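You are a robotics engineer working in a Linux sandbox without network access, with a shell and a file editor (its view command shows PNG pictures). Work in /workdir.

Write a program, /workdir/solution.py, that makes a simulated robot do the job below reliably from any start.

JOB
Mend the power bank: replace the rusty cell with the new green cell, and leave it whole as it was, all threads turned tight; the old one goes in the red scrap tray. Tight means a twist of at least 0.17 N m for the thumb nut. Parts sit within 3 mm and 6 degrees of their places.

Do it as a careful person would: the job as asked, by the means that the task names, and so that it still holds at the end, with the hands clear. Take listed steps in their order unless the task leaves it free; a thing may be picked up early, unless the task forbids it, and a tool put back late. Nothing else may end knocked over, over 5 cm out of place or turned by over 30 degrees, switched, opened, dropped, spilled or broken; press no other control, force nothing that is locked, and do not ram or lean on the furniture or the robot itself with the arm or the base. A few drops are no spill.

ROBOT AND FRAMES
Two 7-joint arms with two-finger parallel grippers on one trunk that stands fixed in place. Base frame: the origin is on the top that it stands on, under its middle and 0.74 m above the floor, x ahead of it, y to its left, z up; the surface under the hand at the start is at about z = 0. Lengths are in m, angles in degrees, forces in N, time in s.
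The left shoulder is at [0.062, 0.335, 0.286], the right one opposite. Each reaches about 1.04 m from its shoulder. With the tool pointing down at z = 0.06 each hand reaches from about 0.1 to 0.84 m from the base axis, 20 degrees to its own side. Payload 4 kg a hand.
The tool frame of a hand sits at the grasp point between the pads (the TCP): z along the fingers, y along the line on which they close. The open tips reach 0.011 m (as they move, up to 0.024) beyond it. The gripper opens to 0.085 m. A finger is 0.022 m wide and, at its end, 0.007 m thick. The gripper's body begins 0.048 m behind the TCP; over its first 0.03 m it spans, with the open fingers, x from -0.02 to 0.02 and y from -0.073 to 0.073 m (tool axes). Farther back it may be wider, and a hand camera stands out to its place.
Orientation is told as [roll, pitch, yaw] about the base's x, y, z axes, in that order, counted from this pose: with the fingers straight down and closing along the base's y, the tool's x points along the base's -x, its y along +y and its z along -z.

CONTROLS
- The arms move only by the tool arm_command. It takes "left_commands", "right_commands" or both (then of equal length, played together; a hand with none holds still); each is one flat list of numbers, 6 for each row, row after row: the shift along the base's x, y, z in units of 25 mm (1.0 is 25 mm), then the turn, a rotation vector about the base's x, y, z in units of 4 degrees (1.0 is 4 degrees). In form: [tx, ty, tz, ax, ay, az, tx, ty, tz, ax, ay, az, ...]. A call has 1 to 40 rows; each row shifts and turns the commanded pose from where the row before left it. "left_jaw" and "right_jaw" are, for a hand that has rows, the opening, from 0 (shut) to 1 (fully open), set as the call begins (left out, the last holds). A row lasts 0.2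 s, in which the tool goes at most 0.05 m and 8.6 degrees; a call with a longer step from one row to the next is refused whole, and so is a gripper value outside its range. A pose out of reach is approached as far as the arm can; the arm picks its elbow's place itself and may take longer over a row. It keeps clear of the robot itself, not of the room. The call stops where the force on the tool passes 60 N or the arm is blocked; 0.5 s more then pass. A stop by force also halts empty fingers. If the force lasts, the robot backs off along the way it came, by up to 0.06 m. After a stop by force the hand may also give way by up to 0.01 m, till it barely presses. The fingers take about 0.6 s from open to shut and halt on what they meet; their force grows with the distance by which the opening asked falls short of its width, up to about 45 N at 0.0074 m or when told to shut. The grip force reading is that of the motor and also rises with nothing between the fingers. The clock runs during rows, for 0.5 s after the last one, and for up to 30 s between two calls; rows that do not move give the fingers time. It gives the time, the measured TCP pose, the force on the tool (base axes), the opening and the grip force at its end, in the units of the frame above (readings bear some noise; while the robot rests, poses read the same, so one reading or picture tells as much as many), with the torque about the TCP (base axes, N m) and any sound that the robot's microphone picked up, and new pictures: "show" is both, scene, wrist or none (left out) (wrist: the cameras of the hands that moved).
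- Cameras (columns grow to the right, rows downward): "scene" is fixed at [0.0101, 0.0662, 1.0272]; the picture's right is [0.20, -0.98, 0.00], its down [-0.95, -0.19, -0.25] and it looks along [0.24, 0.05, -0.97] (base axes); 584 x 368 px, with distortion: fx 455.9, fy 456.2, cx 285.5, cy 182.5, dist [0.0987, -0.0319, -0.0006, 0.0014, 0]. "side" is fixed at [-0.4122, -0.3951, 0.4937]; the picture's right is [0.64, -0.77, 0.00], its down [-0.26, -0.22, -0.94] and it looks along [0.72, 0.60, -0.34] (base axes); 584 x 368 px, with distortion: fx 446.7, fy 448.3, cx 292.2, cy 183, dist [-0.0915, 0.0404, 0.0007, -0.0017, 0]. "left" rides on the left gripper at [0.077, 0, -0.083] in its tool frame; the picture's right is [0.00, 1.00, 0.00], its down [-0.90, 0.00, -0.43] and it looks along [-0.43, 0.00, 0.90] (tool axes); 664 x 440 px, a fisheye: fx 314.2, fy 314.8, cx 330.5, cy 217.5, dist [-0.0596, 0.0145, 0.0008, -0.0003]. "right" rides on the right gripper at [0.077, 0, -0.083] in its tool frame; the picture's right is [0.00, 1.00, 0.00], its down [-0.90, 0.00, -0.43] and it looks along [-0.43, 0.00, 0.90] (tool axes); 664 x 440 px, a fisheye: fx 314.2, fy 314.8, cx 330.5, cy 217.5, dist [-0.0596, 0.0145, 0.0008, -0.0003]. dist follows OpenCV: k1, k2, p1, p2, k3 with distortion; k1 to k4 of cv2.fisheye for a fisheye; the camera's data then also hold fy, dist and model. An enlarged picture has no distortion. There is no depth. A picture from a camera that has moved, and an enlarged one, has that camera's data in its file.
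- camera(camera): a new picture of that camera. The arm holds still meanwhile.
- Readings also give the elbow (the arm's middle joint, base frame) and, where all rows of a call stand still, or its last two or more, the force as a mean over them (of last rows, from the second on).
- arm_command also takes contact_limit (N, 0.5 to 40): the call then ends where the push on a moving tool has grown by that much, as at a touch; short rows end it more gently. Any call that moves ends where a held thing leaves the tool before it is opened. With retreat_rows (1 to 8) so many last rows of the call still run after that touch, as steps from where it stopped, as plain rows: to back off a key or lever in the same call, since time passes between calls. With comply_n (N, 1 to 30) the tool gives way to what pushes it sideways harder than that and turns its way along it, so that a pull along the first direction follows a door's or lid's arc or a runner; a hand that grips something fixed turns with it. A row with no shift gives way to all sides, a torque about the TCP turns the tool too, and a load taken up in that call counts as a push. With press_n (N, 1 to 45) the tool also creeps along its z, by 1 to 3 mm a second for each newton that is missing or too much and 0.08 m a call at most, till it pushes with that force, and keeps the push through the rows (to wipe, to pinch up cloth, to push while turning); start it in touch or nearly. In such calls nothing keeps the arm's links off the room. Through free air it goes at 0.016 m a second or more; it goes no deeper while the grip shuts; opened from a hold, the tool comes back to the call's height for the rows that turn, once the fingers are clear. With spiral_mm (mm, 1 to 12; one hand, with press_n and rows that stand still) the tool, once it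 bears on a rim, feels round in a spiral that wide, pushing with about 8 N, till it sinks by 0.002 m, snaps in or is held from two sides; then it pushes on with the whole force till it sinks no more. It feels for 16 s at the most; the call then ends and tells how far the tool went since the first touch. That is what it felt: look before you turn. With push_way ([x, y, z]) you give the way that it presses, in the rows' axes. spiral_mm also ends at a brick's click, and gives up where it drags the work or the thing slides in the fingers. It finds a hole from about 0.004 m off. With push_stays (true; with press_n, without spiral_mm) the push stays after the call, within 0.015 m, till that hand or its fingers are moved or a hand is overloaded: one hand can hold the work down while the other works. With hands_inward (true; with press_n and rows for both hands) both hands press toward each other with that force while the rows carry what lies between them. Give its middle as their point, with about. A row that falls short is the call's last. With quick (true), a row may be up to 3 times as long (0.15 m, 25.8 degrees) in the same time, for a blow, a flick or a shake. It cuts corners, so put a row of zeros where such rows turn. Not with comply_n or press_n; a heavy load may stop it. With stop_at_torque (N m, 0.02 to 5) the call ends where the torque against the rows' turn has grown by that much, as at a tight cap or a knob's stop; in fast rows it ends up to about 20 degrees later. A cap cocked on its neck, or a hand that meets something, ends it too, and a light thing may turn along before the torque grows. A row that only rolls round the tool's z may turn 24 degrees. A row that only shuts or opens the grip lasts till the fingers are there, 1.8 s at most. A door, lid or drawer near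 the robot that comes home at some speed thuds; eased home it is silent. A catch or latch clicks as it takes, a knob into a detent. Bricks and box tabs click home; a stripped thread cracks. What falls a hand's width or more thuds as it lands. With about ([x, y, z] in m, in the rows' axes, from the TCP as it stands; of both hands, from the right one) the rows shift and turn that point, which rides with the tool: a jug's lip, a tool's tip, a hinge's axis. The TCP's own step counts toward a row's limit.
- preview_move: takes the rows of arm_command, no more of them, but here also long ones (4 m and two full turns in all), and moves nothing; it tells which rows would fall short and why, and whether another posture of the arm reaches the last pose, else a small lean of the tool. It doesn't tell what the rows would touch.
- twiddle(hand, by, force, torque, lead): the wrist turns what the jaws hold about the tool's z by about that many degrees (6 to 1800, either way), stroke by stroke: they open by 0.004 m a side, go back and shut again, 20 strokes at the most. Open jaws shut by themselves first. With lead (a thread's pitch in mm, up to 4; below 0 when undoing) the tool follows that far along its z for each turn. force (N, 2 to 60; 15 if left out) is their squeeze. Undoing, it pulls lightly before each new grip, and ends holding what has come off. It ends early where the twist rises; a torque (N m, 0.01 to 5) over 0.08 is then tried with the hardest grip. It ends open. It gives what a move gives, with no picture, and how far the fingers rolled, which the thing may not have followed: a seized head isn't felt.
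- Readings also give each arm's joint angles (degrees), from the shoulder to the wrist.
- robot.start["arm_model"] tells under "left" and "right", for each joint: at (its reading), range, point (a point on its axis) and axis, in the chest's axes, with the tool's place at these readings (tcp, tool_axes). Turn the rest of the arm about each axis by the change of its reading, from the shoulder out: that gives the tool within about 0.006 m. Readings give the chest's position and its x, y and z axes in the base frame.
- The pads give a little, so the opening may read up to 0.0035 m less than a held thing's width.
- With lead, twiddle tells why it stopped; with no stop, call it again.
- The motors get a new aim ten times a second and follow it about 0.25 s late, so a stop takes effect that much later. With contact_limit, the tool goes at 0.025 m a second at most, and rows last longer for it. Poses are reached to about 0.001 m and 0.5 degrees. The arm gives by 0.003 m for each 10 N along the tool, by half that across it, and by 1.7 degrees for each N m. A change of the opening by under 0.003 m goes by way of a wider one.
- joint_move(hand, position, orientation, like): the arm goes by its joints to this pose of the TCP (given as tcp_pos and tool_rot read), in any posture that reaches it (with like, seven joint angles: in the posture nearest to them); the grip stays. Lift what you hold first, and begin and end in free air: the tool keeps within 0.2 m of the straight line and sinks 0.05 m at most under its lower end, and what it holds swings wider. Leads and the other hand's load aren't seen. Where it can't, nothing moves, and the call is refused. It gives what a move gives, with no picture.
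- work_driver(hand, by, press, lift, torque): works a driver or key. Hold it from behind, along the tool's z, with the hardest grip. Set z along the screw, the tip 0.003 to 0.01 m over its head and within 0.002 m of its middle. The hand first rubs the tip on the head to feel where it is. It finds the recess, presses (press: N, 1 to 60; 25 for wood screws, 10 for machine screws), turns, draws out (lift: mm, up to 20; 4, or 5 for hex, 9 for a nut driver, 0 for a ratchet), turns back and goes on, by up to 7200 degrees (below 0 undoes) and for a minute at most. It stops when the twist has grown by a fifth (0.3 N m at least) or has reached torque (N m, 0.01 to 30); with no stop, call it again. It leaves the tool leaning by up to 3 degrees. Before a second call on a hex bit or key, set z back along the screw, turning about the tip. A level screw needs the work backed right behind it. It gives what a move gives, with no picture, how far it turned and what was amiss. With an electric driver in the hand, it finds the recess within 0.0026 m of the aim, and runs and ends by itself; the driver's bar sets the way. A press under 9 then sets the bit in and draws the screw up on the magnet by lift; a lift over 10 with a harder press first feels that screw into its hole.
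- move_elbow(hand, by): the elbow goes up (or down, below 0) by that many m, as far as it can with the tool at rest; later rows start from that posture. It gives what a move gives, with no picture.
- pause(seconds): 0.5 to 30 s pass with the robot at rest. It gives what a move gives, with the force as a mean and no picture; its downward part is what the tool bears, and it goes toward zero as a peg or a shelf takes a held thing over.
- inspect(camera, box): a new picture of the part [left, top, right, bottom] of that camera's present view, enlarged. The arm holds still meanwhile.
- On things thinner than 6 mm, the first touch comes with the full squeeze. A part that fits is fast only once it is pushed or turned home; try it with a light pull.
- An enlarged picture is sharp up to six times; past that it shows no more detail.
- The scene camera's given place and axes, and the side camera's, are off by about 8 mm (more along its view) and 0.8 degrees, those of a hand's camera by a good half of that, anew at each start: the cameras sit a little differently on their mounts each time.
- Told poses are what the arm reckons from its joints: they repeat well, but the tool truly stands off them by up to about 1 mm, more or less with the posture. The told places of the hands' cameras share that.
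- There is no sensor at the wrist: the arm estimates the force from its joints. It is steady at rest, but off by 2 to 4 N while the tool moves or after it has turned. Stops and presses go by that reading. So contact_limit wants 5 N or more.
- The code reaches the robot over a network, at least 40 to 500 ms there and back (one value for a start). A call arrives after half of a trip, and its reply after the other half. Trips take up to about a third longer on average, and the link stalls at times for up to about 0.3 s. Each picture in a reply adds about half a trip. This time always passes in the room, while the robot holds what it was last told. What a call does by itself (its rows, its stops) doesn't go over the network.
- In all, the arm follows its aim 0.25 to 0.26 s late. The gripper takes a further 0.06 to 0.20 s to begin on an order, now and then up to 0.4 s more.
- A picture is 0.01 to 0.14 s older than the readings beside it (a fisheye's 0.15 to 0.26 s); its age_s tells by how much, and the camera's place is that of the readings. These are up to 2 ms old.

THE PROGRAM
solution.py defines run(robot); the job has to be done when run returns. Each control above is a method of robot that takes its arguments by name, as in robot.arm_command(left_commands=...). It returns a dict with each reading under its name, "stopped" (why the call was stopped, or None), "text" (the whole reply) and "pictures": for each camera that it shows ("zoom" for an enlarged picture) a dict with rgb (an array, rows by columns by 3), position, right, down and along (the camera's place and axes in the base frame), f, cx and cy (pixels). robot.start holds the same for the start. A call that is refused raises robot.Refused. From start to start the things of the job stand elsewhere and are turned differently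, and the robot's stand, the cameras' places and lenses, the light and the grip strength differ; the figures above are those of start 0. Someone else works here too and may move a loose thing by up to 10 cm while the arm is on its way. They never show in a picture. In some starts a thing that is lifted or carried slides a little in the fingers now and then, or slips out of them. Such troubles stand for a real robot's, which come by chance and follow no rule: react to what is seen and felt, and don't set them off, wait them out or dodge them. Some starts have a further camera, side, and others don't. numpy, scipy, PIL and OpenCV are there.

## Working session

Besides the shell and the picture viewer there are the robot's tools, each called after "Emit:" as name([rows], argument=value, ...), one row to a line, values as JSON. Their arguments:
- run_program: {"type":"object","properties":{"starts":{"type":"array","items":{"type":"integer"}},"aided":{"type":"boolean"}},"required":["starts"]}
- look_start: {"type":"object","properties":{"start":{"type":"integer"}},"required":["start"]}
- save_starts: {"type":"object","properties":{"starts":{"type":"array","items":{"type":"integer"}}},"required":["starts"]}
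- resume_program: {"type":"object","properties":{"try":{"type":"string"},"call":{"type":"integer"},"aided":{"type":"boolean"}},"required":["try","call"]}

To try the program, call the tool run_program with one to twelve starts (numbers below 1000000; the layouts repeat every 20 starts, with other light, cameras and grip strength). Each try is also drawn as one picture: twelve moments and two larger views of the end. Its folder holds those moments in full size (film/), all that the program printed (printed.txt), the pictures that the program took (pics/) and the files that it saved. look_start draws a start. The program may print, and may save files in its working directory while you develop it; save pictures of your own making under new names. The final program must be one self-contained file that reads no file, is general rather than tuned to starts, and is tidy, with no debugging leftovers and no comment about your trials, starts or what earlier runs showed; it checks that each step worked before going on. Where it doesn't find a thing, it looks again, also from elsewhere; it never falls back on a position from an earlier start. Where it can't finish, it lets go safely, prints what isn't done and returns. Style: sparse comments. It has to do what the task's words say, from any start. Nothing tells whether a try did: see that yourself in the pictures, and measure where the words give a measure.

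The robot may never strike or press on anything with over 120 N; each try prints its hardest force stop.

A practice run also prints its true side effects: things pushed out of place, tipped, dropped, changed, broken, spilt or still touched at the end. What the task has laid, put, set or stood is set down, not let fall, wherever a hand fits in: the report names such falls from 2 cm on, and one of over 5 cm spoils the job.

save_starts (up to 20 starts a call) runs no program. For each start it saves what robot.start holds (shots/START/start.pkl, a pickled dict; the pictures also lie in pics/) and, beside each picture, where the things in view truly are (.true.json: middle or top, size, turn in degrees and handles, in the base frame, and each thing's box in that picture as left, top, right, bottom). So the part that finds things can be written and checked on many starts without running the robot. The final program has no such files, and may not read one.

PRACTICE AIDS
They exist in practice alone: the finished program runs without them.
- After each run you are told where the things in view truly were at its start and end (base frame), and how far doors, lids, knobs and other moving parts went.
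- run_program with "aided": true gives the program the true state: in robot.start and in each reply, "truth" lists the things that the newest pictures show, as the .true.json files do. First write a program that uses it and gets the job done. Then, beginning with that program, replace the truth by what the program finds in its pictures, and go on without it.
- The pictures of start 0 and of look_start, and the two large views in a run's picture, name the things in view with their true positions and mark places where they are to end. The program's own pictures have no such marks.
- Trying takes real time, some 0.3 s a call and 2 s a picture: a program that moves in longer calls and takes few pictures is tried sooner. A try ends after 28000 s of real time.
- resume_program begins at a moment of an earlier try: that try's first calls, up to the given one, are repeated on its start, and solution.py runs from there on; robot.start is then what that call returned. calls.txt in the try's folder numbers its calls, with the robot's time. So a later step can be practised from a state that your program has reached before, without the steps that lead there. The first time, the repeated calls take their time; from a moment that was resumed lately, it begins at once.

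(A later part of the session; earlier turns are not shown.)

```bash
cd /workdir && cat src/3_hand.py
```

```text
# ---------------------------------------------------------------- the hands

DOWN = np.diag([1., -1., -1.])
SAFE_HEIGHT = .39
FINGERTIPS = box((-.011, .011), (-.012, .012), [.0237])

# Balls (x, y, z, radius) that cover knuckles, wrist and cameras, in the tool frame.
BODY_BALLS = np.array([(0, .046, -.06, .025), (0, -.046, -.06, .025),
                       (0, 0, -.09, .04), (0, 0, -.14, .045), (0, 0, -.2, .05), (0, 0, -.26, .05),
                       (.075, 0, -.095, .032), (.06, .028, -.152, .022), (.06, -.028, -.152, .022)])


def downward(position, turn):
    """A tool pose with the fingers down and the camera on the side that turn points to."""
    return pose(position, spin('z', turn) @ DOWN)


def backed(tool, distance):
    return tool @ pose((0, 0, -distance))


def lean_of(tool):
    return 180 - tilt(tool)


def turn_of(tool):
    return bearing(tool[:3, 1]) + 90


def steps_along(poses):
    return [difference(after, before) for before, after in zip(poses, poses[1:])]


def finger_balls(opening):
    half = opening / 2
    finger = np.array([(0, half + .003, .013, .011), (0, half + .006, -.006, .014), (0, half + .014, -.028, .018)])
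    return np.vstack([finger, finger * (1, -1, 1, 1)])


class Hand:
    def __init__(self, robot, side):
        self.robot, self.side = robot, side
        self.reading = robot.start
        model = robot.start['arm_model'][side]
        self.shoulder = np.add(model['point'][1], robot.start['chest position'])
        self.upper_arm, self.forearm, self.length = norm(np.diff([*model['point'][1::2], model['tcp']], axis=0), axis=1)
        self.sense = -np.sign(np.dot(model['axis'][6], model['tool_axes'][2]))
        self.eye = Eye()
        self.parked = False
        self.held_width = None
        self.mishaps = []

    def call(self, control, **arguments):
        self.reading = getattr(self.robot, control)(**arguments)
        if self.held_width and self.opening < self.held_width - .006:
            raise Trouble('the load slipped out of the fingers')
        return self.reading['stopped']

    def read(self, name):
        return self.reading[f'{self.side}_{name}']

    @property
    def tool(self):
        axes = Rotation.from_euler('xyz', self.read('tool_rot'), degrees=True).as_matrix()
        return pose(self.read('tcp_pos'), axes @ spin('z', 180) @ DOWN)

    @property
    def opening(self):
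        return self.read('grip_width')

    def wrist(self, tool):
        return tool[:3, 3] - self.length * tool[:3, 2] - self.shoulder

    def twist(self, tool):
        """About the angle that the last joint takes at that pose."""
        return wrap(turn_of(tool) - bearing(self.wrist(tool)))

    @property
    def winding(self):
        """The present twist, counted on past a half turn."""
        joint = self.sense * self.read('joint angles')[6]
        return joint + wrap(self.twist(self.tool) - joint)

    def bend(self, tool):
        """About the angle between forearm and fingers at that pose, with the elbow up."""
        wrist = self.wrist(tool)
        cosine = (self.forearm ** 2 + wrist @ wrist - self.upper_arm ** 2) / (2 * self.forearm * norm(wrist))
        slope = np.arcsin(wrist[2] / norm(wrist)) - np.arccos(np.clip(cosine, -1, 1))
        forearm = spin('z', bearing(wrist)) @ (np.cos(slope), 0, np.sin(slope))
        return np.degrees(np.arccos(np.clip(forearm @ tool[:3, 2], -1, 1)))

    def reaches(self, tool):
        wrist = self.wrist(tool)
        return .262 < norm(wrist) < .715 and norm(wrist[:2]) > .17 and self.bend(tool) < 110

    def raised(self, tool, height):
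        """The pose at that height at least, moved to or from the shoulder as far as the arm's reach asks."""
        tool = shifted(tool, z=max(height - tool[2, 3], 0))
        outward = spin('z', bearing(self.wrist(tool)))[:, 0]
        options = (shifted(tool, *outward * step * .005) for step in sorted(range(-50, 51), key=abs))
        return next(filter(self.reaches, options), tool)

    def mishaps_near(self, tool):
        return sum(np.exp(-(norm(difference(tool, bad)[3:]) / 15) ** 2) for bad in self.mishaps if apart(tool, bad) < .08)

    def gets_to(self, tool):
        """Whether the arm can come down to that pose without meeting the rest of the robot."""
        hover = backed(tool, .07)
        way = self.route(self.raised(hover, .15), .05, self.raised(self.tool, .15))
        return 'fall short' not in self.robot.preview_move(**self.commands(steps_along(
            [self.tool, *way[::2], hover, tool])))['text']

    def look(self):
        picture = self.robot.camera(camera=self.side)['pictures'][self.side]
        return View(picture, self.eye, self.tool, self.opening)

    def zoom(self, view, point, radius):
        half = max(radius * view.focal[0] / norm(point - view.camera[:3, 3]), 56)
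        centre = np.clip(view.project(point), half, np.array(view.clear.shape[::-1]) - half)
        window = [int(value) for value in (*(centre - half), *(centre + half))]
        picture = self.robot.inspect(camera=self.side, box=window)['pictures']['zoom']
        return View(picture, self.eye, self.tool, self.opening)

    def commands(self, steps):
        return {f'{self.side}_commands': (np.array(steps) / [.025, .025, .025, 4, 4, 4]).ravel().tolist()}

    def send(self, steps, **options):
        """Play steps (shift in m, turn in degrees); gives why the arm stopped, if it did."""
        for first in range(0, len(steps), 40):
            if self.call('arm_command', **self.commands(steps[first:first + 40]), **options):
                break
        return self.reading['stopped']

    def jaws(self, opening):
        self.held_width = None
        self.send([np.zeros(6)] * 2, **{f'{self.side}_jaw': min(opening / .085, 1.)})

    def route(self, goal, pace, start=None):
        """Poses on the way to the goal; far ways bend round the shoulder."""
        start = self.tool if start is None else start
        ends = [end[:3, 3] - self.shoulder for end in (start, goal)]
        sweep = wrap(bearing(ends[1]) - bearing(ends[0]))
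        turn = wrap(turn_of(goal) - turn_of(start))
        winding = self.winding + turn - sweep
        if abs(winding) > max(185, abs(self.winding) + 15):
            turn -= 360 * np.sign(winding)
        lean = Rotation.from_matrix(start[:3, :3].T @ spin('z', -turn) @ goal[:3, :3]).as_rotvec()
        shift = spin('z', -sweep) @ ends[1] - ends[0]
        length = norm(shift) + abs(np.radians(sweep)) * max(norm(end[:2]) for end in ends)
        count = int(np.ceil(max(length / pace, (abs(turn) + np.degrees(norm(lean))) / 8, 1)))
        return [pose(self.shoulder + spin('z', sweep * s) @ (ends[0] + shift * s),
                     spin('z', turn * s) @ start[:3, :3] @ Rotation.from_rotvec(lean * s).as_matrix())
                for s in np.linspace(0, 1, count + 1)]

    def attempt(self, goal, pace, **options):
        return self.send(steps_along(self.route(goal, pace)) + [np.zeros(6)] * 2, **options)

    def error(self, goal):
        miss = difference(goal, self.tool)
        return norm(miss[:3]) + norm(miss[3:]) / 1000

    def move(self, goal, pace=.04, within=.004):
        """Move through free air; an arm that cannot get there comes back."""
        start = self.tool
        for attempt in range(3):
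            if attempt == 2:
                self.call('move_elbow', hand=self.side, by=.3)
            if stopped := self.attempt(goal, pace):
                self.mishaps.append(goal)
                raise Trouble(f'the {self.side} arm stopped: {stopped}')
            if self.error(goal) < within:
                return
        self.mishaps.append(goal)
        self.attempt(start, pace)
        raise Shortfall(f'the {self.side} arm fell short')

    def align(self, goal):
        """Come to the goal finely; always from above, so that the joints' play lies one way."""
        self.move(goal, .02)
        hop, rest = np.array([0, 0, .004, 0, 0, 0]), np.zeros(6)
        for _ in range(3):
            miss = difference(goal, self.tool)
            if norm(miss[:2]) < .0004 and norm(miss[3:]) < .4:
                return
            self.send([hop + miss * .7, rest, -hop, rest])

    def touch(self, goal, force, pace=.005):
        """Move until the goal is reached or the tool meets something; gives why it stopped."""
        return self.attempt(goal, pace, contact_limit=force)

    def lift(self, height, pace=.04):
        if height > self.tool[2, 3] + .002:
            self.move(self.raised(self.tool, height), pace, .008)

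    def roll(self, degrees):
        """Turn about the fingers' axis, anticlockwise as seen from above."""
        count = int(np.ceil(abs(degrees) / 20))
        if stopped := self.send([np.r_[0, 0, 0, -self.tool[:3, 2] * degrees / count]] * count):
            raise Trouble(f'the {self.side} wrist stopped: {stopped}')

    def unwind(self):
        if abs(self.winding) > 200:
            self.lift(BANK_TOP + .035, .015)
            self.roll(-self.winding)

    def tuck(self, heading):
        """Swing high and close round the shoulder to that heading."""
        self.unwind()
        with suppress(Shortfall):
            self.lift(SAFE_HEIGHT)
        for angle in bearing(self.tool[:3, 3] - self.shoulder), heading:
            spot = self.shoulder + spin('z', angle) @ (.21, 0, .44 - self.shoulder[2])
            self.move(downward(spot, angle), within=.03)

    def park(self):
        if not self.parked:
            self.tuck(100 * np.sign(self.shoulder[1]))
            self.parked = True

    def wake(self):
        if self.parked:
            self.tuck(-30 * np.sign(self.shoulder[1]))
            self.parked = False
```

```bash
cd /workdir && cat src/4_work.py
```

```text
# ---------------------------------------------------------------- seeing and getting about

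TRUNK = [box((-.1, .082), (-.025, .025), (0, .12)), box((-.046, .046), (-.046, .046), (0, .07)),
         box((-.04, .02), (-.02, .02), (0, .44))]
SURVEY = [(.33, .18), (.36, 0), (.27, -.16)]
LOWEST_TRAVEL = .105


class Scout:
    """Looks for things, and moves a hand clear of them."""

    def __init__(self, robot):
        self.hands = [Hand(robot, 'right'), Hand(robot, 'left')]
        self.hand = None
        self.room = Room()
        self.bank = None
        self.surveys = 0
        self.hood, self.board = Thing('hood', HOOD), Thing('contact board', BOARD)
        self.nuts = [Thing('first thumb nut', NUT), Thing('second thumb nut', NUT)]
        self.cell, self.rusty, self.tray = Thing('new cell', CELL), Thing('rusty cell', RUSTY), Thing('tray', TRAY)
        self.things = [self.hood, self.board, *self.nuts, self.cell, self.rusty, self.tray]
        self.load = self.hold = None

    def on_bank(self, frame):
        along, across, up = (inv(self.bank) @ frame)[:3, 3]
        return abs(along) < .085 and abs(across) < .045 and up > .04

    def space(self, *but):
        solids = TRUNK + [lathe((.068, 0), (.068, .36)) + hand.shoulder * (1, 1, 0) for hand in self.hands]
        if self.bank is not None:
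            solids.append(apply(self.bank, box((-.08, .08), (-.022, .022), (0, BANK_TOP))))
        return self.room.space(solids + [thing.corners for thing in self.things
                                         if thing.pose is not None and thing not in (self.load, *but)])

    def clearances(self, space, tool, opening):
        """The room round the hand's body, its fingers and its load, in that order."""
        balls = np.vstack([BODY_BALLS, finger_balls(opening)])
        if self.load:
            corners = apply(self.hold, self.load.kind.solid)
            points = np.vstack([corners[::max(len(corners) // 12, 1)], self.hold[:3, 3]])
            points = np.vstack([points, (points + points[::-1]) / 2, (points + np.roll(points, 4, 0)) / 2])
            balls = np.vstack([balls, np.c_[points, np.zeros(len(points))]])
        return space(apply(tool, balls[:, :3])) - balls[:, 3]

    def travel(self, goal):
        """Go to the goal, as low as the things on the way allow."""
        hand, space, crowding = self.hand, self.space(), {}
        hand.unwind()
        for height in np.arange(LOWEST_TRAVEL, SAFE_HEIGHT + .01, .01):
            route = hand.route(hand.raised(goal, height), .015, hand.raised(hand.tool, height))
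            room = np.array([self.clearances(space, tool, hand.opening) for tool in route])
            wanted = np.minimum(np.minimum(room[0], room[-1]) - .003, .01)
            wanted[len(BODY_BALLS):] = .01
            crowding[height] = np.maximum(wanted - room, 0).sum()
            if not crowding[height]:
                break
        height, pace = min(crowding, key=crowding.get), .025 if self.load else .04
        hand.lift(height, pace)
        hand.move(over := hand.raised(goal, height), pace)
        if not np.allclose(over, goal):
            hand.move(goal, pace)

    def look(self):
        view = self.hand.look()
        self.room.carve(view)
        return view

    def ease(self, space, tool):
        """How well a pose suits the hand for a picture; all that are free and in reach count the same."""
        room = self.clearances(space, tool, self.hand.opening).min()
        return min(room, .01) - .02 * self.hand.mishaps_near(tool) - (not self.hand.reaches(tool))

    def look_from(self, tool):
        """Take a picture from that pose, or from the nearest one above it that is free and in reach."""
        space = self.space()
        options = [self.hand.raised(tool, height) for height in np.arange(LOWEST_TRAVEL - .03, SAFE_HEIGHT + .01, .02)]
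        with suppress(Shortfall):
            self.travel(max(options, key=lambda option: self.ease(space, option) - norm(difference(option, tool)[:3]) / 4))
        return self.look()

    def look_down_on(self, spot, height, twists):
        """A picture from right over a spot, with the first of the wrist's twists that is in reach."""
        tools = [downward((*spot[:2], height), bearing(spot - self.hand.shoulder) + twist) @ pose((-.077, 0, 0))
                 for twist in twists]
        return self.look_from(next(filter(self.hand.reaches, tools), tools[0]))

    def look_round(self, spot, height, radius):
        """Pictures of a spot from several sides."""
        outward = bearing(spot - self.hand.shoulder)
        return [self.look_down_on(spot + spin('z', outward + twist) @ (radius, 0, 0), height, (twist, twist / 2, 100, -100))
                for twist in (-110, 0, 110)]

    def survey(self):
        """Pictures of the whole work area, each time from other places."""
        self.hand.lift(min(SAFE_HEIGHT, self.hand.tool[2, 3] + .1))
        aside = spin('z', 137 * self.surveys) @ (.06 * (self.surveys > 0), 0, 0)
        self.surveys += 1
        side = np.sign(self.hand.shoulder[1])
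        return [self.look_from(downward(aside + (x, y * side, SAFE_HEIGHT), 0)) for x, y in SURVEY]

    def use(self, hand):
        """Work with this hand from now on; the other one gets out of the way."""
        if hand is not self.hand:
            for other in self.hands:
                if other is not hand:
                    other.park()
            hand.wake()
            self.hand = hand
        if self.bank is not None and not hand.eye.calibrated:
            self.calibrate(self.survey(), self.hood.pose[2, 3])

    def calibrate(self, views, height):
        """Find the hood at that height, and from pictures all round it how the camera sits on the hand."""
        hand, hood = self.hand, self.hood

        def adjust(views, reach):
            mount, start = hand.eye.mount, hood.pose
            step, quality = fit(
                views, HOOD.marks,
                lambda step: [view.camera @ inv(view.told @ nudged(mount, step[:6])) @ nudged(start, step[6:])
                              for view in views], (.007, .007, .008, .6, .6, .6, .015, .015, 0, 0, 0, 6), reach)
            hand.eye.mount, hood.pose = nudged(mount, step[:6]), nudged(start, step[6:])
            return quality

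        found = [item for view in views for item in sightings(view, HOOD, UPRIGHT, height)]
        if not found:
            raise Trouble('the hood is not to be seen')
        hood.pose = facing_as(max(found, key=lambda item: item[0])[1], hood.pose)
        hand.jaws(.085)
        adjust(views, .02)
        close = []
        for twist, rise in (-110, .17), (-100, .07), (-45, .09), (0, .07), (10, .17), (50, .09), (105, .07), (110, .17):
            turn = bearing(hood.pose[:3, 3] - hand.shoulder) + twist
            along = .06 * np.cos(np.radians(turn - bearing(hood.pose[:, 0])))
            close.append(self.look_down_on(apply(hood.pose, (along, 0, 0)), hood.top + rise, [twist]))
            adjust(views + close, .025)
        if np.median(adjust(close, .004)) < .55:
            hand.eye.mount = pose()
            raise Trouble('the pictures of the hood do not agree')
        hand.eye.calibrated = True
        return views + close

    def measure(self, thing, views, frame, reach):
        """Fit the thing near that pose; gives its pose, whether it rests squarely, and the fit's quality."""
        kind = thing.kind
        turn = 0 if kind.round and abs(frame[2, 2]) > .9 else 6
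        square, fair = refine(views, kind.marks, frame, (reach, reach, .0007, 0, 0, turn), reach)
        if fair.mean() < .7:
            askew, better = refine(views, kind.marks, frame, (reach, reach, .006, 7, 7, turn), reach)
            if better.mean() > fair.mean() + .2:
                return askew, False, better
        return square, True, fair

    def resting_places(self, thing):
        """Yield the thing's axes and height for each way in which it may have come to rest."""
        kind, levels = thing.kind, [0]
        if thing.pose is not None and apart(thing.pose, self.bank) < .15 and kind not in (CELL, RUSTY, TRAY):
            top = CASE_TOP if kind is HOOD else HOOD_TOP if self.on_bank(self.hood.pose) else CELL_TOP
            levels += [top] if kind is NUT else [top, top + .013, top + .026]
        for level in levels:
            for axes in (UPRIGHT, LYING) if kind.round else (UPRIGHT,):
                yield axes, level + resting_height(kind, axes)

    def candidates(self, thing, views):
        """Yield (merit, pose, whether it rests squarely) for what looks like the thing in the pictures."""
        others = [other.pose[:3, 3] for other in self.things
                  if other.kind.round and thing.kind.round and other is not thing and other.pose is not None]
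        for view, (axes, height) in product(views, self.resting_places(thing)):
            for likeness, frame in sightings(view, thing.kind, axes, height):
                if height > .04 and not self.on_bank(frame):
                    continue
                frame, square, quality = self.measure(thing, views, frame, .01)
                quality = np.sort(quality)[-2:].mean()
                if quality > .5 and all(norm(frame[:3, 3] - other) > .01 for other in others):
                    far = 0 if thing.pose is None else apart(frame, thing.pose)
                    yield likeness + 2 * quality - 2 * far, frame, square and height < .04

    def search(self, thing, views=()):
        """Find a thing that is not where it was thought to be."""
        def nearby():
            return [] if thing.pose is None else self.look_round(thing.pose[:3, 3], .2, .06)

        for take_pictures in (lambda: views), nearby, self.survey:
            if found := list(self.candidates(thing, take_pictures())):
                _, frame, thing.settled = max(found, key=lambda item: item[0])
                self.note(thing, facing_as(frame, thing.pose))
                if thing.kind is NUT or thing.kind is CELL and tilt(frame) > 45:
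                    self.tell_ends(thing)
                return
        raise Trouble(f'the {thing.name} is not to be seen')

    def tell_ends(self, thing):
        """See which way round a thing lies: a cell's top has a button, a nut's underside a hole."""
        kind, marked = thing.kind, 0
        for side in 1, -1:
            outward = side * thing.pose[:3, 2]
            turn = bearing(outward) - bearing(thing.pose[:3, 3] - self.hand.shoulder)
            twists = sorted(range(-120, 121, 30), key=lambda twist: abs(wrap(twist - turn)))
            if outward[2] < -.5:
                continue
            view = self.look_down_on(thing.pose[:3, 3] + .1 * outward, thing.top + .08, twists)
            close = self.hand.zoom(view, thing.pose[:3, 3], kind.size * 1.3)
            frame, *_ = self.measure(thing, [close], thing.pose, .003)
            marked += side * (close.contrast(frame @ pose((0, 0, side * kind.solid[:, 2].max()))) - .4)
        if (marked > 0) == (kind is NUT):
            thing.pose = thing.pose @ FLIPPED

    def note(self, thing, frame):
        thing.pose = frame
        if thing.bottom < .01:
            self.room.cap(thing.corners, .015, 0)

    def close_views(self, tool, top, aside):
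        """Two pictures over a thing of that height, the last from right behind the tool pose."""
        hover, space = backed(tool, max(top + .06, LOWEST_TRAVEL) - tool[2, 3]), self.space()
        options = [hover @ pose(spin('z', turn) @ (-aside, 0, 0)) for turn in (0, 45, -45, 90, -90)]
        first = max(options, key=lambda tool: min(self.ease(space, tool), 0))
        return [self.look_from(first), self.look_from(hover)]

    def confirm(self, thing, views):
        """Measure the thing's pose; gives whether it was about where it was thought to be."""
        expected = thing.pose
        frame, square, quality = self.measure(thing, views, expected, .006)
        if quality.min() < .3 or quality.mean() < .45:
            self.search(thing, views)
            return False
        thing.settled &= square
        self.note(thing, frame)
        return apart(frame, expected) < .01

    def locate(self, thing, tool):
        return self.confirm(thing, self.close_views(tool, thing.top, .055 if thing.kind.round else .025))


# ---------------------------------------------------------------- taking and putting

def needs_new_grip(thing, grip):
    """A nut can be screwed on only by a hand that is in line with it."""
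    return thing.kind is NUT and lean_of(grip) > 4


class Carrier(Scout):
    """Takes things up and sets them down."""

    def awkwardness(self, hand, space, tool, opening):
        over_table = apply(tool, BODY_BALLS[:, :3])[:, 2] - BODY_BALLS[:, 3]
        if over_table.min() < .008 or not (hand.reaches(tool) and hand.reaches(backed(tool, .07))):
            return np.inf
        body, fingers, _ = np.split(self.clearances(space, tool, opening), np.cumsum([len(BODY_BALLS), 6]))
        crowding = 1e4 * np.sum(np.maximum(.025 - np.r_[body, fingers], 0) ** 2) + 2000 * np.maximum(-body, 0).sum()
        stretch = 50 * max(abs(norm(hand.wrist(tool)) - .48) - .18, 0)
        leaning = (lean_of(tool) / 14) ** 2 + 4 * (lean_of(tool) > 8)
        twisting = (hand.twist(tool) / 110) ** 2 + max(abs(hand.twist(tool)) - 125, 0) / 2
        return crowding + stretch + leaning + twisting + 30 * hand.mishaps_near(tool)

    def changeover(self, hand):
        return 0 if hand is self.hand else 8 if hand.eye.calibrated else 60

    def grips(self, thing):
        """Yield ways to grip the thing: its own frame, and the tool's pose in that frame."""
        kind, axis = thing.kind, thing.pose[:3, 2]
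        if not kind.round:
            for turn in 0, 180:
                yield thing.pose, pose((0, 0, kind.rise), spin('z', turn) @ DOWN)
            return
        toppled = 8 < tilt(thing.pose) < 172
        hemmed_in = kind is not NUT and self.on_bank(thing.pose)
        first = bearing(axis if toppled else self.bank[:, 0])
        for turn in first + np.arange(0, 360, 180 if toppled or hemmed_in else 15):
            heading = spin('z', turn)
            slope = np.degrees(np.arctan2(axis @ heading[:, 0], axis[2]))
            frame = pose(thing.pose[:3, 3], heading @ spin('y', slope))
            for lean in 0, -15, 15, -30, 30, -45, 45:
                tool = backed(pose(apply(frame, (0, 0, kind.pivot)), heading @ spin('y', lean) @ DOWN),
                              kind.rise - kind.pivot)
                too_low = thing.bottom + .002 - apply(tool, FINGERTIPS)[:, 2].min()
                grip = inv(frame) @ shifted(tool, z=max(too_low, 0))
                too_low = .002 - resting_height(kind) - apply(grip, FINGERTIPS)[:, 2].min()
                yield frame, shifted(grip, z=max(too_low, 0) * (abs(slope) < 120))

    def best_grip(self, thing, goals):
        """The hand, the thing's frame and the tool's pose on it that suit both taking and putting it."""
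        opening, space, cleared = thing.kind.opening, self.space(thing), self.space(thing, self.tray)
        options = [(self.awkwardness(hand, space, frame @ grip, opening) + self.changeover(hand)
                    + 30 * needs_new_grip(thing, grip), hand, frame, grip)
                   for frame, grip in self.grips(thing) for hand in self.hands]
        lowest, best = np.inf, None
        for cost, hand, frame, grip in sorted(options, key=lambda option: option[0]):
            if cost < lowest:
                cost += min(extra + self.awkwardness(hand, cleared, goal @ grip, opening) for extra, goal in goals)
                if cost < lowest:
                    lowest, best = cost, (hand, frame, grip)
        return best

    def choose_grip(self, thing, goals):
        """Change to the hand that is best for the thing; gives the tool's pose on it."""
        for _ in range(8):
            if not (best := self.best_grip(thing, goals)):
                raise Trouble(f'the {thing.name} or its place is out of reach')
            hand, thing.pose, grip = best
            self.use(hand)
            if hand.gets_to(thing.pose @ grip):
                break
            hand.mishaps.append(thing.pose @ grip)
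        return grip

    def open_for(self, thing):
        self.hand.lift(LOWEST_TRAVEL)
        self.hand.jaws(thing.kind.opening)

    def close_on(self, thing, tool):
        hand = self.hand
        hover = backed(tool, thing.top + .036 - tool[2, 3])
        if norm(np.cross(hand.tool[:3, 3] - tool[:3, 3], tool[:3, 2])) > .015:
            self.travel(backed(hover, .01))
        hand.align(hover)
        if hand.touch(tool, 9) and hand.tool[2, 3] > tool[2, 3] + .003:
            hand.mishaps.append(tool)
            raise Trouble(f'the fingers met something over the {thing.name}')
        hand.jaws(0)
        if abs(hand.opening - thing.kind.width + .001) > .004:
            raise Trouble(f'the fingers missed the {thing.name}')

    def take_hold(self, thing, hold):
        self.load, self.hold, self.hand.held_width = thing, hold, self.hand.opening
        self.hold[1, 3] = 0

    def take(self, thing, goals):
        """Grip the thing in a way that suits one of the goals; gives whether it was where it was thought to be."""
        grip = self.choose_grip(thing, goals)
        self.open_for(thing)
        if not self.locate(thing, thing.pose @ grip):
            return False
        self.close_on(thing, thing.pose @ grip)
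        self.take_hold(thing, inv(self.hand.tool) @ thing.pose)
        return True

    def fetch(self, thing, goals):
        """Take the thing for one of the goals; one that lies awry is first set straight, by quarter turns."""
        for _ in range(8):
            straight = thing is self.rusty or thing.settled and tilt(thing.pose) < 45
            ready = straight and self.best_grip(thing, goals)
            if self.take(thing, goals if ready else self.waiting_places(thing)):
                if ready and not needs_new_grip(thing, self.hold):
                    return
                self.set_aside()
        raise Trouble(f'the {thing.name} does not stay put')

    @property
    def carried(self):
        return self.hand.tool @ self.hold

    def raise_load(self):
        """Lift the load straight off what it rests on."""
        hand = self.hand
        height = BANK_TOP + .012 if self.on_bank(self.carried) else .03
        rise = height - apply(self.carried, self.load.kind.solid)[:, 2].min()
        if rise > .002 and (stopped := hand.touch(shifted(hand.tool, z=rise), 20)):
            raise Trouble(f'the {self.load.name} does not come away: {stopped}')

    def check_hold(self):
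        """See how the load sits in the fingers; gives the picture, with the load blanked out."""
        kind, view = self.load.kind, self.look()
        close = self.hand.zoom(view, self.carried[:3, 3], 1.2 * kind.size) if kind.round else view
        marks = HELD_CELL if kind in (CELL, RUSTY) else kind.marks
        spread = np.array((.002, .0005, .003, 0, 4, 0) if kind.round else (.003, .001, .003, .7, 4, 1))
        (step, still), (slide, slid) = [
            fit([close], marks, lambda step: [view.tool @ nudged(self.hold, step)], spread * share, .008 * share)
            for share in (.15, 1)]
        if slid > max(still + .08, .38):
            self.hold = nudged(self.hold, slide)
        elif still > .3:
            self.hold = nudged(self.hold, step)
        view.cover(kind.solid * 1.15, self.carried)
        return view

    def bring(self, goal, clearance):
        """Carry the load to that height over its goal; gives a picture from there."""
        self.raise_load()
        self.travel(shifted(goal, z=clearance) @ inv(self.hold))
        return self.check_hold()

    def gap(self, goal):
        return self.carried[2, 3] - goal[2, 3]

    def let_go(self, goal):
        hand, thing = self.hand, self.load
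        hand.jaws(thing.kind.opening)
        self.load, thing.settled = None, True
        self.note(thing, goal)
        hand.move(backed(hand.tool, max(thing.top + .04 - hand.tool[2, 3], .03)), .012)

    def choose_goal(self, goals):
        space, hand = self.space(self.tray), self.hand
        costs = [extra + self.awkwardness(hand, space, goal @ inv(self.hold), self.load.kind.opening)
                 + abs(wrap(turn_of(goal @ inv(self.hold)) - turn_of(hand.tool))) / 180 for extra, goal in goals]
        if min(costs) == np.inf:
            raise Trouble(f'the place for the {self.load.name} is out of reach')
        return goals[int(np.argmin(costs))][1]

    def lower(self, goal):
        """Set the load down at the goal that it hangs over."""
        hand = self.hand
        hand.move(shifted(goal, z=self.gap(goal)) @ inv(self.hold), .012)
        if not hand.touch(shifted(goal, z=-.008) @ inv(self.hold), 6, .004) or abs(self.gap(goal)) > .007:
            self.room.fill(apply(goal, self.load.kind.solid), .07)
            raise Trouble(f'the {self.load.name} did not come to rest')
        self.let_go(goal)

    def set_aside(self):
        goal = self.choose_goal(self.waiting_places(self.load))
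        self.bring(goal, .04)
        self.lower(goal)

    def waiting_places(self, thing):
        """Poses on bare table near the bank for a thing to wait at, with a cost each."""
        kind, space = thing.kind, self.space(thing)
        grid = np.stack(np.meshgrid(np.arange(.08, .6, .02), np.arange(-.45, .46, .02), [0]), -1).reshape(-1, 3)
        off_range = [abs(norm((grid - hand.shoulder)[:, :2], axis=1) - .47) for hand in self.hands]
        remote = 5 * norm(grid - self.bank[:3, 3], axis=1) + 10 * np.maximum(np.array(off_range) - .15, 0).sum(axis=0)
        length, width, _ = kind.solid.max(0)
        footprint = box(np.linspace(-length, length, 9), np.linspace(-width, width, 3), [0])
        turns = [0] if kind.round else range(0, 180, 30)
        room = np.array([space(grid[:, None] + footprint @ spin('z', turn).T).min(axis=1) for turn in turns])
        cost = remote + 3000 * np.maximum(.06 - room, 0) ** 2
        best = {index for off in off_range
                for index in sorted(zip(*np.nonzero((room > .02) & (off < .2))), key=cost.__getitem__)[:24]}
        spots = [(cost[i, j], grid[j], spin('z', turns[i] + more))
                 for i, j in sorted(best) for more in range(0, 360, 30 if kind.round else 180)]
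        if not spots:
            raise Trouble(f'there is no room for the {thing.name}')
        places = [(cost, pose(spot + (0, 0, resting_height(kind)), turned)) for cost, spot, turned in spots]
        if kind.round and tilt(thing.pose) > 45:
            # A half-way rest on its side is good only if the hand can stand the thing up from there.
            slanting = pose((0, 0, kind.pivot), spin('y', -60)) @ pose((0, 0, .02), DOWN)
            for cost, spot, turned in spots:
                frame = pose(spot + (0, 0, resting_height(kind, LYING)), turned @ LYING)
                places.append((cost + 35 + self.awkwardness(self.hand, space, frame @ slanting, kind.opening), frame))
        return places

    def recover(self):
        """After trouble: set down what is still held, or find what was lost, and get the hand clear."""
        hand, thing = self.hand, self.load
        if thing and hand.opening > thing.kind.width - .006:
            self.set_aside()
        elif hand:
            if thing:
                thing.pose = pose((*self.carried[:2, 3], resting_height(thing.kind)), spin('z', bearing(self.carried[:, 0])))
                self.load = None
            hand.jaws(min(max(hand.opening + .016, .036), .085))
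            hand.lift(max(hand.tool[2, 3], BANK_TOP + .04), .015)
            if thing:
                hand.jaws(.085)
                self.search(thing)
```

```bash
cd /workdir && cat src/5_job.py; cat dev/build.py; cat dev/off.py dev/vt.py dev/log.py dev/sub.py
```

```text
# ---------------------------------------------------------------- the job

STROKE = 220
TIGHT = .27
NUT_ENTRY = .0048
RUSTY_SHARE = .3
TRIES = 6


class Job(Carrier):
    slot = None

    def seat(self, kind, along=0.):
        return self.bank @ pose((along, 0, kind.seat))

    def find_parts(self):
        self.use(self.hands[0])
        views = self.survey()
        if self.bank is None:
            pictures = self.calibrate(views, HOOD.seat)
            self.room = Room()
            for view in pictures:
                self.room.carve(view)
            self.bank = shifted(self.hood.pose, z=-HOOD.seat)
            self.room.cap(self.hood.corners, .03, BANK_TOP)
            self.board.pose = self.seat(BOARD)
            for nut, side in zip(self.nuts, (1, -1)):
                nut.pose = self.seat(NUT, side * STUD_OFFSET)
        self.search(self.tray, views)
        self.search(self.cell, views)

    # ------------------------------------------------------------ opening

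    def turn_nut(self, degrees, strokes, grip):
        """Turn the gripped nut in long strokes of the wrist; ends open."""
        hand = self.hand
        axis = hand.tool
        for stroke in range(strokes):
            if stroke:
                hand.roll(-degrees)
                hand.move(shifted(axis, z=stroke * degrees / 360 * THREAD_PITCH_MM / 1000))
                hand.jaws(grip)
            hand.roll(degrees)
            hand.jaws(.033)

    def over_stud(self, frame, twist):
        return downward(frame[:3, 3] + (0, 0, NUT.rise), bearing(frame[:3, 3] - self.hand.shoulder) + twist)

    def on_stud(self, nut):
        return any(norm((nut.pose - self.seat(NUT, side * STUD_OFFSET))[:3, 3]) < .007 for side in (1, -1))

    def grip_on_stud(self, nut, twist):
        space = self.space(nut)
        self.use(min(self.hands, key=lambda hand: self.changeover(hand) + self.awkwardness(
            hand, space, downward(nut.pose[:3, 3] + (0, 0, NUT.rise), bearing(nut.pose[:3, 3] - hand.shoulder)),
            NUT.opening)))
        self.open_for(nut)
        if not self.locate(nut, self.over_stud(nut.pose, twist)):
            raise Trouble(f'the {nut.name} is not on its stud')
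        self.close_on(nut, self.over_stud(nut.pose, twist))

    def unscrew(self, nut):
        if not self.on_stud(nut):
            return self.lay_aside(nut)
        self.grip_on_stud(nut, -STROKE / 2)
        hand = self.hand
        self.turn_nut(STROKE, 8, 0)
        hand.roll(-STROKE / 2)
        for _ in range(3):
            if 'come off' in (hand.call('twiddle', hand=hand.side, by=-900, lead=-THREAD_PITCH_MM, force=25) or ''):
                break
        else:
            raise Trouble(f'the {nut.name} does not come off')
        hand.jaws(0)
        self.take_hold(nut, inv(pose((0, 0, NUT.rise), DOWN)))
        self.set_aside()

    def lay_aside(self, thing):
        for _ in range(4):
            if thing.settled and thing.bottom < .01:
                return
            if self.take(thing, self.waiting_places(thing)):
                return self.set_aside()
        raise Trouble(f'the {thing.name} does not stay put')

    # ------------------------------------------------------------ the cells

    def read_cells(self):
        """Measure the bank by its cells' white rings; gives the pictures and the rings' heights by slot."""
        ends = [self.seat(CELL) @ pose((0, 0, CELL.rise), spin('z', turn) @ DOWN) for turn in (0, 180)]
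        self.hand.lift(LOWEST_TRAVEL)
        self.hand.jaws(.06)
        views = self.close_views(min(ends, key=lambda tool: abs(self.hand.twist(tool))), BANK_TOP - .01, .05)
        rings = {}
        for slot in range(-2, 3):
            expected = self.bank @ pose((slot * CELL_PITCH, 0, CELL_TOP - .001))
            frame, quality = refine(views, [(RING, 'white')], expected, (.002, .002, .002, 0, 0, 0), .004)
            if quality.min() > .55:
                rings[slot] = frame[:3, 3]
        if len(rings) < 3:
            raise Trouble('the cells are not to be seen')
        direction, centre = np.polyfit(list(rings), list(rings.values()), 1)
        self.bank = pose(centre * (1, 1, 0), spin('z', bearing(direction)))
        return views, {slot: ring[2] for slot, ring in rings.items()}

    def rust_by_slot(self):
        views, _ = self.read_cells()
        top = lathe((.003, CELL_TOP), (.006, CELL_TOP))
        return {slot: np.nanmean([view.share('rust', apply(self.bank, top + (slot * CELL_PITCH, 0, 0)))
                                  for view in views]) for slot in range(-2, 3)}

    @property
    def socket(self):
        return self.seat(CELL, self.slot * CELL_PITCH)

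    def locate(self, thing, tool):
        """A cell that stands in the socket is measured by its neighbours."""
        if thing.kind not in (CELL, RUSTY) or apart(thing.pose, self.socket) > .005 or thing.top > CELL_TOP + .02:
            return super().locate(thing, tool)
        self.read_cells()
        thing.pose = pose((*self.socket[:2, 3], thing.pose[2, 3]), thing.pose[:3, :3])
        self.open_for(thing)
        self.travel(backed(tool, BANK_TOP + .04 - tool[2, 3]))
        return True

    def search(self, thing, views=()):
        """A cell that was lost over the socket may have dropped into it."""
        if thing.kind in (CELL, RUSTY) and self.slot is not None and apart(thing.pose, self.socket) < .04:
            if self.rust_by_slot()[self.slot] > RUSTY_SHARE if thing is self.rusty else self.socket_filled():
                thing.pose, thing.settled = self.socket, True
                return
        super().search(thing, views)

    def socket_filled(self):
        _, heights = self.read_cells()
        return abs(heights.get(self.slot, 0) - np.median(list(heights.values()))) < .002

    def find_rusty_cell(self):
        rust = self.rust_by_slot()
        slot = max(rust, key=rust.get)
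        if rust[slot] < RUSTY_SHARE:
            raise Trouble('no cell looks rusty')
        self.slot = slot
        self.rusty.pose = self.socket

    def tray_places(self):
        floor = self.tray.pose @ pose((0, 0, TRAY_FLOOR - resting_height(TRAY)))
        standing = [(20 * np.hypot(x, y), floor @ pose((x, y, resting_height(RUSTY)), spin('z', turn)))
                    for x in (-.03, 0, .03) for y in (-.015, 0, .015) for turn in range(0, 360, 30)]
        lying = [(3, floor @ pose((0, 0, resting_height(RUSTY, LYING)), spin('z', turn) @ spin('y', slope)))
                 for turn in (0, 180) for slope in (90, -90)]
        return standing + lying

    def in_tray(self, thing):
        return np.all(abs(apply(inv(self.tray.pose), thing.corners)[:, :2]) < TRAY.solid.max(0)[:2])

    def scrap_rusty_cell(self):
        if self.in_tray(self.rusty):
            return
        self.fetch(self.rusty, self.tray_places())
        for _ in range(3):
            goal = self.choose_goal(self.tray_places())
            if self.confirm(self.tray, [self.bring(goal, .04)]):
                break
        else:
            raise Trouble('the tray does not keep its place')
        grip = inv(self.hold)
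        self.lower(goal)
        self.locate(self.rusty, goal @ grip)
        if not self.in_tray(self.rusty):
            raise Trouble('the rusty cell is not in the tray')

    def fit_on(self, goal, entry, slack, spacing, aside=0.):
        """Lower the load into its seat; where it catches at the entry height, try again round about."""
        hand, thing = self.hand, self.load
        clearance = BANK_TOP + .012 - apply(goal, thing.kind.solid)[:, 2].min()
        offsets = [spin('z', angle) @ (spacing, 0, 0) for angle in (0, 180, 60, 240, 120, 300)]
        for offset in [np.zeros(3)] * 2 + offsets:
            self.bring(shifted(goal, *self.bank[:3, 1] * aside), clearance)
            aim = shifted(goal, *offset)
            hand.move(shifted(aim, z=clearance) @ inv(self.hold))
            if hand.touch(shifted(aim, z=entry + .005) @ inv(self.hold), 10):
                continue
            hand.align(shifted(aim, z=entry + .005) @ inv(self.hold))
            if not thing.kind.round:
                hand.touch(shifted(hand.tool, z=-.011), 10, .003)
                self.check_hold()
                if tilt(self.carried) > 2 or self.gap(goal) > entry - .002:
                    continue
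            hand.touch(shifted(hand.tool, z=-self.gap(goal) - .005), 10, .004)
            if self.gap(goal) < slack:
                return
        raise Trouble(f'the {thing.name} does not go into its place')

    def insert_cell(self):
        def sockets():
            return [(0, self.socket @ pose(axes=spin('z', turn))) for turn in (0, 180)]

        if tilt(self.cell.pose) < 45:
            self.choose_grip(self.cell, sockets())
        if self.socket_filled() and apart(self.cell.pose, self.socket) < .005:
            return
        self.fetch(self.cell, sockets())
        goal = self.choose_goal(sockets())
        self.fit_on(goal, .036, .016, .0018, aside=.022)
        self.let_go(goal)
        if not self.socket_filled():
            self.cell.pose = shifted(goal, z=.008)
            raise Trouble('the new cell does not stand home in its socket')

    # ------------------------------------------------------------ closing

    def put_back(self, thing, entry, slack):
        goal = self.seat(thing.kind)
        self.fetch(thing, [(0, goal)])
        self.fit_on(goal, entry, slack, .0013)
        self.let_go(goal)
        views = self.close_views(goal @ inv(self.hold), thing.top, .03)
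        thing.pose, quality = refine(views, thing.kind.marks, goal, (.002, .002, .004, 2, 2, 1), .007)
        if quality.min() < .45 or abs(thing.pose[2, 3] - goal[2, 3]) > .0025 or tilt(thing.pose) > 1.5:
            raise Trouble(f'the {thing.name} does not lie home')

    def find_stud(self, seat):
        """The nut's seat, corrected by enlarged pictures of the stud taken past the held nut."""
        hand, views = self.hand, []
        for back in .03, 0:
            view = self.look_from(shifted(seat, z=.04) @ inv(self.hold) @ pose((-back, 0, 0)))
            views.append(hand.zoom(view, seat[:3, 3], .012))
        tip, quality = refine(views, [(STUD, 'bare')], pose((*seat[:2, 3], STUD_TOP)), (.001, .001, .0004, 0, 0, 0), .002)
        return pose((*tip[:2, 3], NUT.seat), seat[:3, :3]) if quality.min() > .4 else seat

    def set_on_stud(self, nut, side):
        seat = self.seat(NUT, side * STUD_OFFSET)
        self.fetch(nut, [(0, seat @ pose(axes=spin('z', turn))) for turn in range(0, 360, 90)])
        hand = self.hand
        goal = self.over_stud(seat, STROKE / 2) @ pose((0, 0, NUT.rise), DOWN)
        self.bring(goal, .045)
        goal = self.find_stud(goal)
        self.check_hold()
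        hand.align(shifted(goal, z=NUT_ENTRY + .009) @ inv(self.hold))
        hand.touch(shifted(hand.tool, z=-.014), 6, .003)
        if self.gap(goal) > NUT_ENTRY + .002:
            hand.send([np.zeros(6)] * 2, press_n=8, spiral_mm=4)
        if abs(self.gap(goal) - NUT_ENTRY) > .0025:
            raise Trouble(f'the {nut.name} does not go onto its stud')
        self.load, nut.pose = None, goal

    def screw_on(self, nut, side):
        if self.on_stud(nut):
            self.grip_on_stud(nut, STROKE / 2)
        else:
            self.set_on_stud(nut, side)
        hand = self.hand
        self.turn_nut(-STROKE, 8, .02)
        hand.roll(STROKE / 2)
        for _ in range(3):
            stopped = hand.call('twiddle', hand=hand.side, by=720, lead=THREAD_PITCH_MM, torque=TIGHT, force=15)
            if stopped and 'torque' in stopped:
                break
        else:
            raise Trouble(f'the {nut.name} does not come tight')
        hand.jaws(NUT.opening)
        hand.lift(BANK_TOP + .04, .012)
        views = self.close_views(self.over_stud(nut.pose, 0), BANK_TOP, .055)
        nut.pose, quality = refine(views, NUT.marks, nut.pose, (.002, .002, .004, 0, 0, 0), .006)
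        if quality.min() < .3 or nut.pose[2, 3] > NUT.seat + .0035:
            raise Trouble(f'the {nut.name} does not sit down on the hood')

    # ------------------------------------------------------------ all of it

    def steps(self):
        first, second = self.nuts
        return [('find the parts', self.find_parts),
                ('take off the first nut', lambda: self.unscrew(first)),
                ('take off the second nut', lambda: self.unscrew(second)),
                ('lift off the hood', lambda: self.lay_aside(self.hood)),
                ('lift off the contact board', lambda: self.lay_aside(self.board)),
                ('find the rusty cell', self.find_rusty_cell),
                ('put the rusty cell in the tray', self.scrap_rusty_cell),
                ('put in the new cell', self.insert_cell),
                ('put back the contact board', lambda: self.put_back(self.board, .026, .008)),
                ('put back the hood', lambda: self.put_back(self.hood, .012, .003)),
                ('tighten the first nut', lambda: self.screw_on(first, 1)),
                ('tighten the second nut', lambda: self.screw_on(second, -1))]

    def persist(self, name, step, failures):
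        """Do a step, recovering from trouble; gives whether it was done."""
        for attempt in range(TRIES):
            try:
                if attempt:
                    self.recover()
                step()
                return True
            except failures as trouble:
                print(f'Trying to {name}: {trouble}')
        return False

    def withdraw(self):
        if self.hand:
            self.hand.lift(.25)


def run(robot):
    job, failures = Job(robot), (Trouble, robot.Refused)
    steps = job.steps()
    while steps and job.persist(*steps[0], failures):
        steps.pop(0)
    if steps:
        print('Not done:', ', '.join(name for name, _ in steps))
        job.persist('let go', job.recover, failures)
    job.persist('get the hands clear', job.withdraw, failures)
#!/usr/bin/env python3
"""build.py [final] | [from=runs/X:idx] [until=N] [exp=file]"""
import sys,glob,pickle,base64,zlib,subprocess,os
os.chdir('/workdir')
a=dict(x.split('=') if '=' in x else (x,1) for x in sys.argv[1:])
s=''.join(open(f).read() for f in sorted(glob.glob('src/[1-9]_*.py')))
if 'final' not in a:
    s+=open('dev/harness.py').read()
    if 'from' in a:
        d,i=a['from'].split(':'); raw=open(f'{d}/state_{i}.pkl','rb').read(); st=pickle.loads(raw)
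        s+=f"import base64 as _b,zlib as _z\n_STATE=_pk.loads(_z.decompress(_b.b64decode({base64.b64encode(zlib.compress(raw))!r})))\n"
        L=[l.split() for l in open(d+'/calls.txt')]
        print('resume',d,'n',st['n'],'t',st['time'],[' '.join(l[:4]) for l in L if l[0].isdigit() and abs(float(l[1])-st['time'])<.25])
    if 'until' in a: s+=f"_UNTIL={a['until']}\n"
    if 'hazard' in a: s+=f"_HAZARD={a['hazard']}; _SEED={a.get('seed',0)}; _MAXSLIPS={a.get('slips',4)}\n"
    if 'exp' in a: s+=open(a['exp']).read()
open('solution.py','w').write(s)
subprocess.run([sys.executable,'-c','import solution'],check=True); print(s.count('\n'),'lines')
import sys,pickle,glob,numpy as np,cv2
sys.path.insert(0,'/workdir/dev')
from log import load
exec(open('/workdir/dev/vt.py').read())
for _f in sorted(glob.glob('/workdir/src/[45]_*.py')): exec(open(_f).read())
class Fake: pass
def job_at(d,i):
    st=pickle.load(open(f'{d}/state_{i}.pkl','rb')); L=load(d)
    rd=[o for n,name,k,o in L if n<=st['n'] and 'right_tcp_pos' in o][-1]
    r=Fake(); r.start={**st['start'],**rd}; job=Job(r)
    for t,dd in zip(job.things,st['things']): t.__dict__.update(dd)
    job.room.height=st['height']; job.bank=st['bank']; job.slot=st['slot']; job.hand=job.hands[st['hand']]
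    for h,dd in zip(job.hands,st['hands']): h.eye.__dict__.update(dd['eye']); h.parked=dd['parked']
    job.use=lambda hand: setattr(job,'hand',hand)
    return job
import sys,pickle,json,numpy as np,cv2,time,glob
sys.path.insert(0,'/workdir/dev')
from log import load
for _f in sorted(glob.glob('/workdir/src/[123]_*.py')): exec(open(_f).read())
MOUNT=pose([.077,0,-.083],np.column_stack([[0,1,0],[-.9008,0,-.4343],[-.4343,0,.9008]]))
def mk(path,eye,w):
    c=pickle.load(open(path,'rb'))
    told=pose(c['position'],np.column_stack([c[k] for k in('right','down','along')]))
    return View(c,eye,told@inv(MOUNT),w)
def shots(d):
    "n -> (picture, tool, opening, truth)"
    out={}; last=None; files=iter(sorted((f for f in glob.glob(d+'/pics/*.png') if '/000_' not in f),key=lambda f:int(f.split('/')[-1].split('_')[0])))
    for n,name,k,o in load(d):
        if 'right_tcp_pos' in o: last=o
        if name in('camera','inspect'):
            h=k['camera']; (c,p),=o['pictures'].items()
            f=[next(files)]
            if h not in('left','right'): continue
            p=dict(p); p['rgb']=cv2.imread(f[0])[...,::-1]
            tool=pose(last[h+'_tcp_pos'],Rotation.from_euler('xyz',last[h+'_tool_rot'],degrees=True).as_matrix()@np.diag([-1,1,-1.]))
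            out[n]=(p,tool,last[h+'_grip_width'],o.get('truth'))
    return out
def views(d,eye):
    return {n:View(p,eye,t,w) for n,(p,t,w,_) in shots(d).items()}
def show(v,polys=(),scale=1,mask=True):
    im=np.clip(v.rgb*1.3,0,255).astype(np.uint8)[...,::-1].copy()
    im=cv2.resize(im,None,fx=scale,fy=scale)
    cs,_=cv2.findContours(cv2.resize(v.clear,None,fx=scale,fy=scale,interpolation=0),cv2.RETR_LIST,cv2.CHAIN_APPROX_NONE)
    if mask: cv2.drawContours(im,cs,-1,(255,0,255),1)
    for p in polys:
        for q in p: cv2.circle(im,tuple(np.round((np.array(q)+.5)*scale*16-8).astype(int)),16,(0,0,255),-1,shift=4)
    return im
def grid(ims,cols,path,w=None):
    h=max(i.shape[0] for i in ims); W=max(i.shape[1] for i in ims)
    ims=[cv2.copyMakeBorder(i,0,h-i.shape[0],0,W-i.shape[1],0) for i in ims]
    while len(ims)%cols: ims.append(ims[0]*0)
    g=np.vstack([np.hstack(ims[i:i+cols]) for i in range(0,len(ims),cols)])
    if w: g=cv2.resize(g,None,fx=w/g.shape[1],fy=w/g.shape[1],interpolation=cv2.INTER_AREA)
    cv2.imwrite(path,g)
np.set_printoptions(suppress=True,linewidth=200)
def calib(vs,eye,H,reach):
    m0=eye.mount
    def frames(s):
        m=nudged(m0,s[:6]); h=nudged(H,s[6:])
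        return [v.camera@inv(v.told@m)@h for v in vs]
    s,q=fit(vs,HOOD.solid,'yellow',frames,[.007,.007,.008,.6,.6,.6,.015,.015,0,0,0,6],reach)
    eye.mount=nudged(m0,s[:6]); return nudged(H,s[6:]),q
def detail(v,solid,col,F,scale=3,pad=14,reach=.002,score=False):
    pts,edge,nrm,vis=v.edges(solid,col,F,reach); sil=v.silhouette(solid,F)
    x0,y0=np.maximum(sil.min(0)-pad,0).astype(int); x1,y1=(sil.max(0)+pad).astype(int)
    src=np.clip(v.rgb*1.4,0,255).astype(np.uint8)[...,::-1] if not score else cv2.cvtColor((v.score(col)*200).astype(np.uint8),cv2.COLOR_GRAY2BGR)
    im=cv2.resize(src[y0:y1,x0:x1],None,fx=scale,fy=scale,interpolation=cv2.INTER_LINEAR)
    for P,c in (sil,(0,0,255)),(edge,(255,255,0)):
        for q in P: cv2.circle(im,tuple(np.round((q-[x0,y0]+.5)*scale*16-8).astype(int)),20,c,-1,shift=4)
    return im
PAL=dict(table=(60,90,60),yellow=(0,220,255),blue=(255,80,0),red=(0,0,255),green=(0,255,0),white=(255,255,255),black=(200,0,200))
def classes(v):
    im=np.zeros(v.rgb.shape,np.uint8)
    for k,c in PAL.items(): im[(v.score(k)>.5)&(v.clear>0)]=c
    return im
def hmap(room,s=4):
    im=cv2.applyColorMap((room.height/.34*255).astype(np.uint8),cv2.COLORMAP_JET); im[room.height==0]=(60,60,60)
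    return cv2.resize(im[::-1,::-1],None,fx=s,fy=s,interpolation=0)
import pickle,sys,numpy as np
def load(d):
    out=[]
    with open(d+'/log.pkl','rb') as f:
        while True:
            try: out.append(pickle.load(f))
            except EOFError: return out
if __name__=='__main__':
    L=load(sys.argv[1]); a=int(sys.argv[2]) if len(sys.argv)>2 else 0; b=int(sys.argv[3]) if len(sys.argv)>3 else 10**6
    h='right'
    for n,name,k,o in L:
        if 'left_commands' in k or k.get('hand')=='left': h='left'
        if 'right_commands' in k or k.get('hand')=='right': h='right'
        if not a<=n<=b: continue
        c=k.get(h+'_commands'); s=''
        if c: c=np.reshape(c,(-1,6)); s=f'{len(c)}r {np.round(c.sum(0)*[25,25,25,4,4,4],1).tolist()}'
        x={p:(round(q,3) if isinstance(q,float) else q) for p,q in k.items() if not p.endswith('commands')}
        if h+'_tcp_pos' in o and name not in('camera','inspect'): print(n,o['time'],name[:7],s,x or '','>',o[h+'_tcp_pos'],o[h+'_tool_rot'],'F',o[h+'_contact_force'],'w',o[h+'_grip_width'],np.round(o[h+'_joint angles']).astype(int).tolist(),(o['stopped'] or '')[:70])
        else: print(n,name)
def sub(p,pairs):
    s=open(p).read()
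    for a,b in pairs:
        assert s.count(a)==1,(p,a,s.count(a))
        s=s.replace(a,b)
    open(p,'w').write(s)
def between(p,a,b,new):
    s=open(p).read()
    assert s.count(a)==1,(p,a,s.count(a))
    i=s.index(a); j=s.index(b,i+1) if b else len(s)
    open(p,'w').write(s[:i]+new+s[j:])
```

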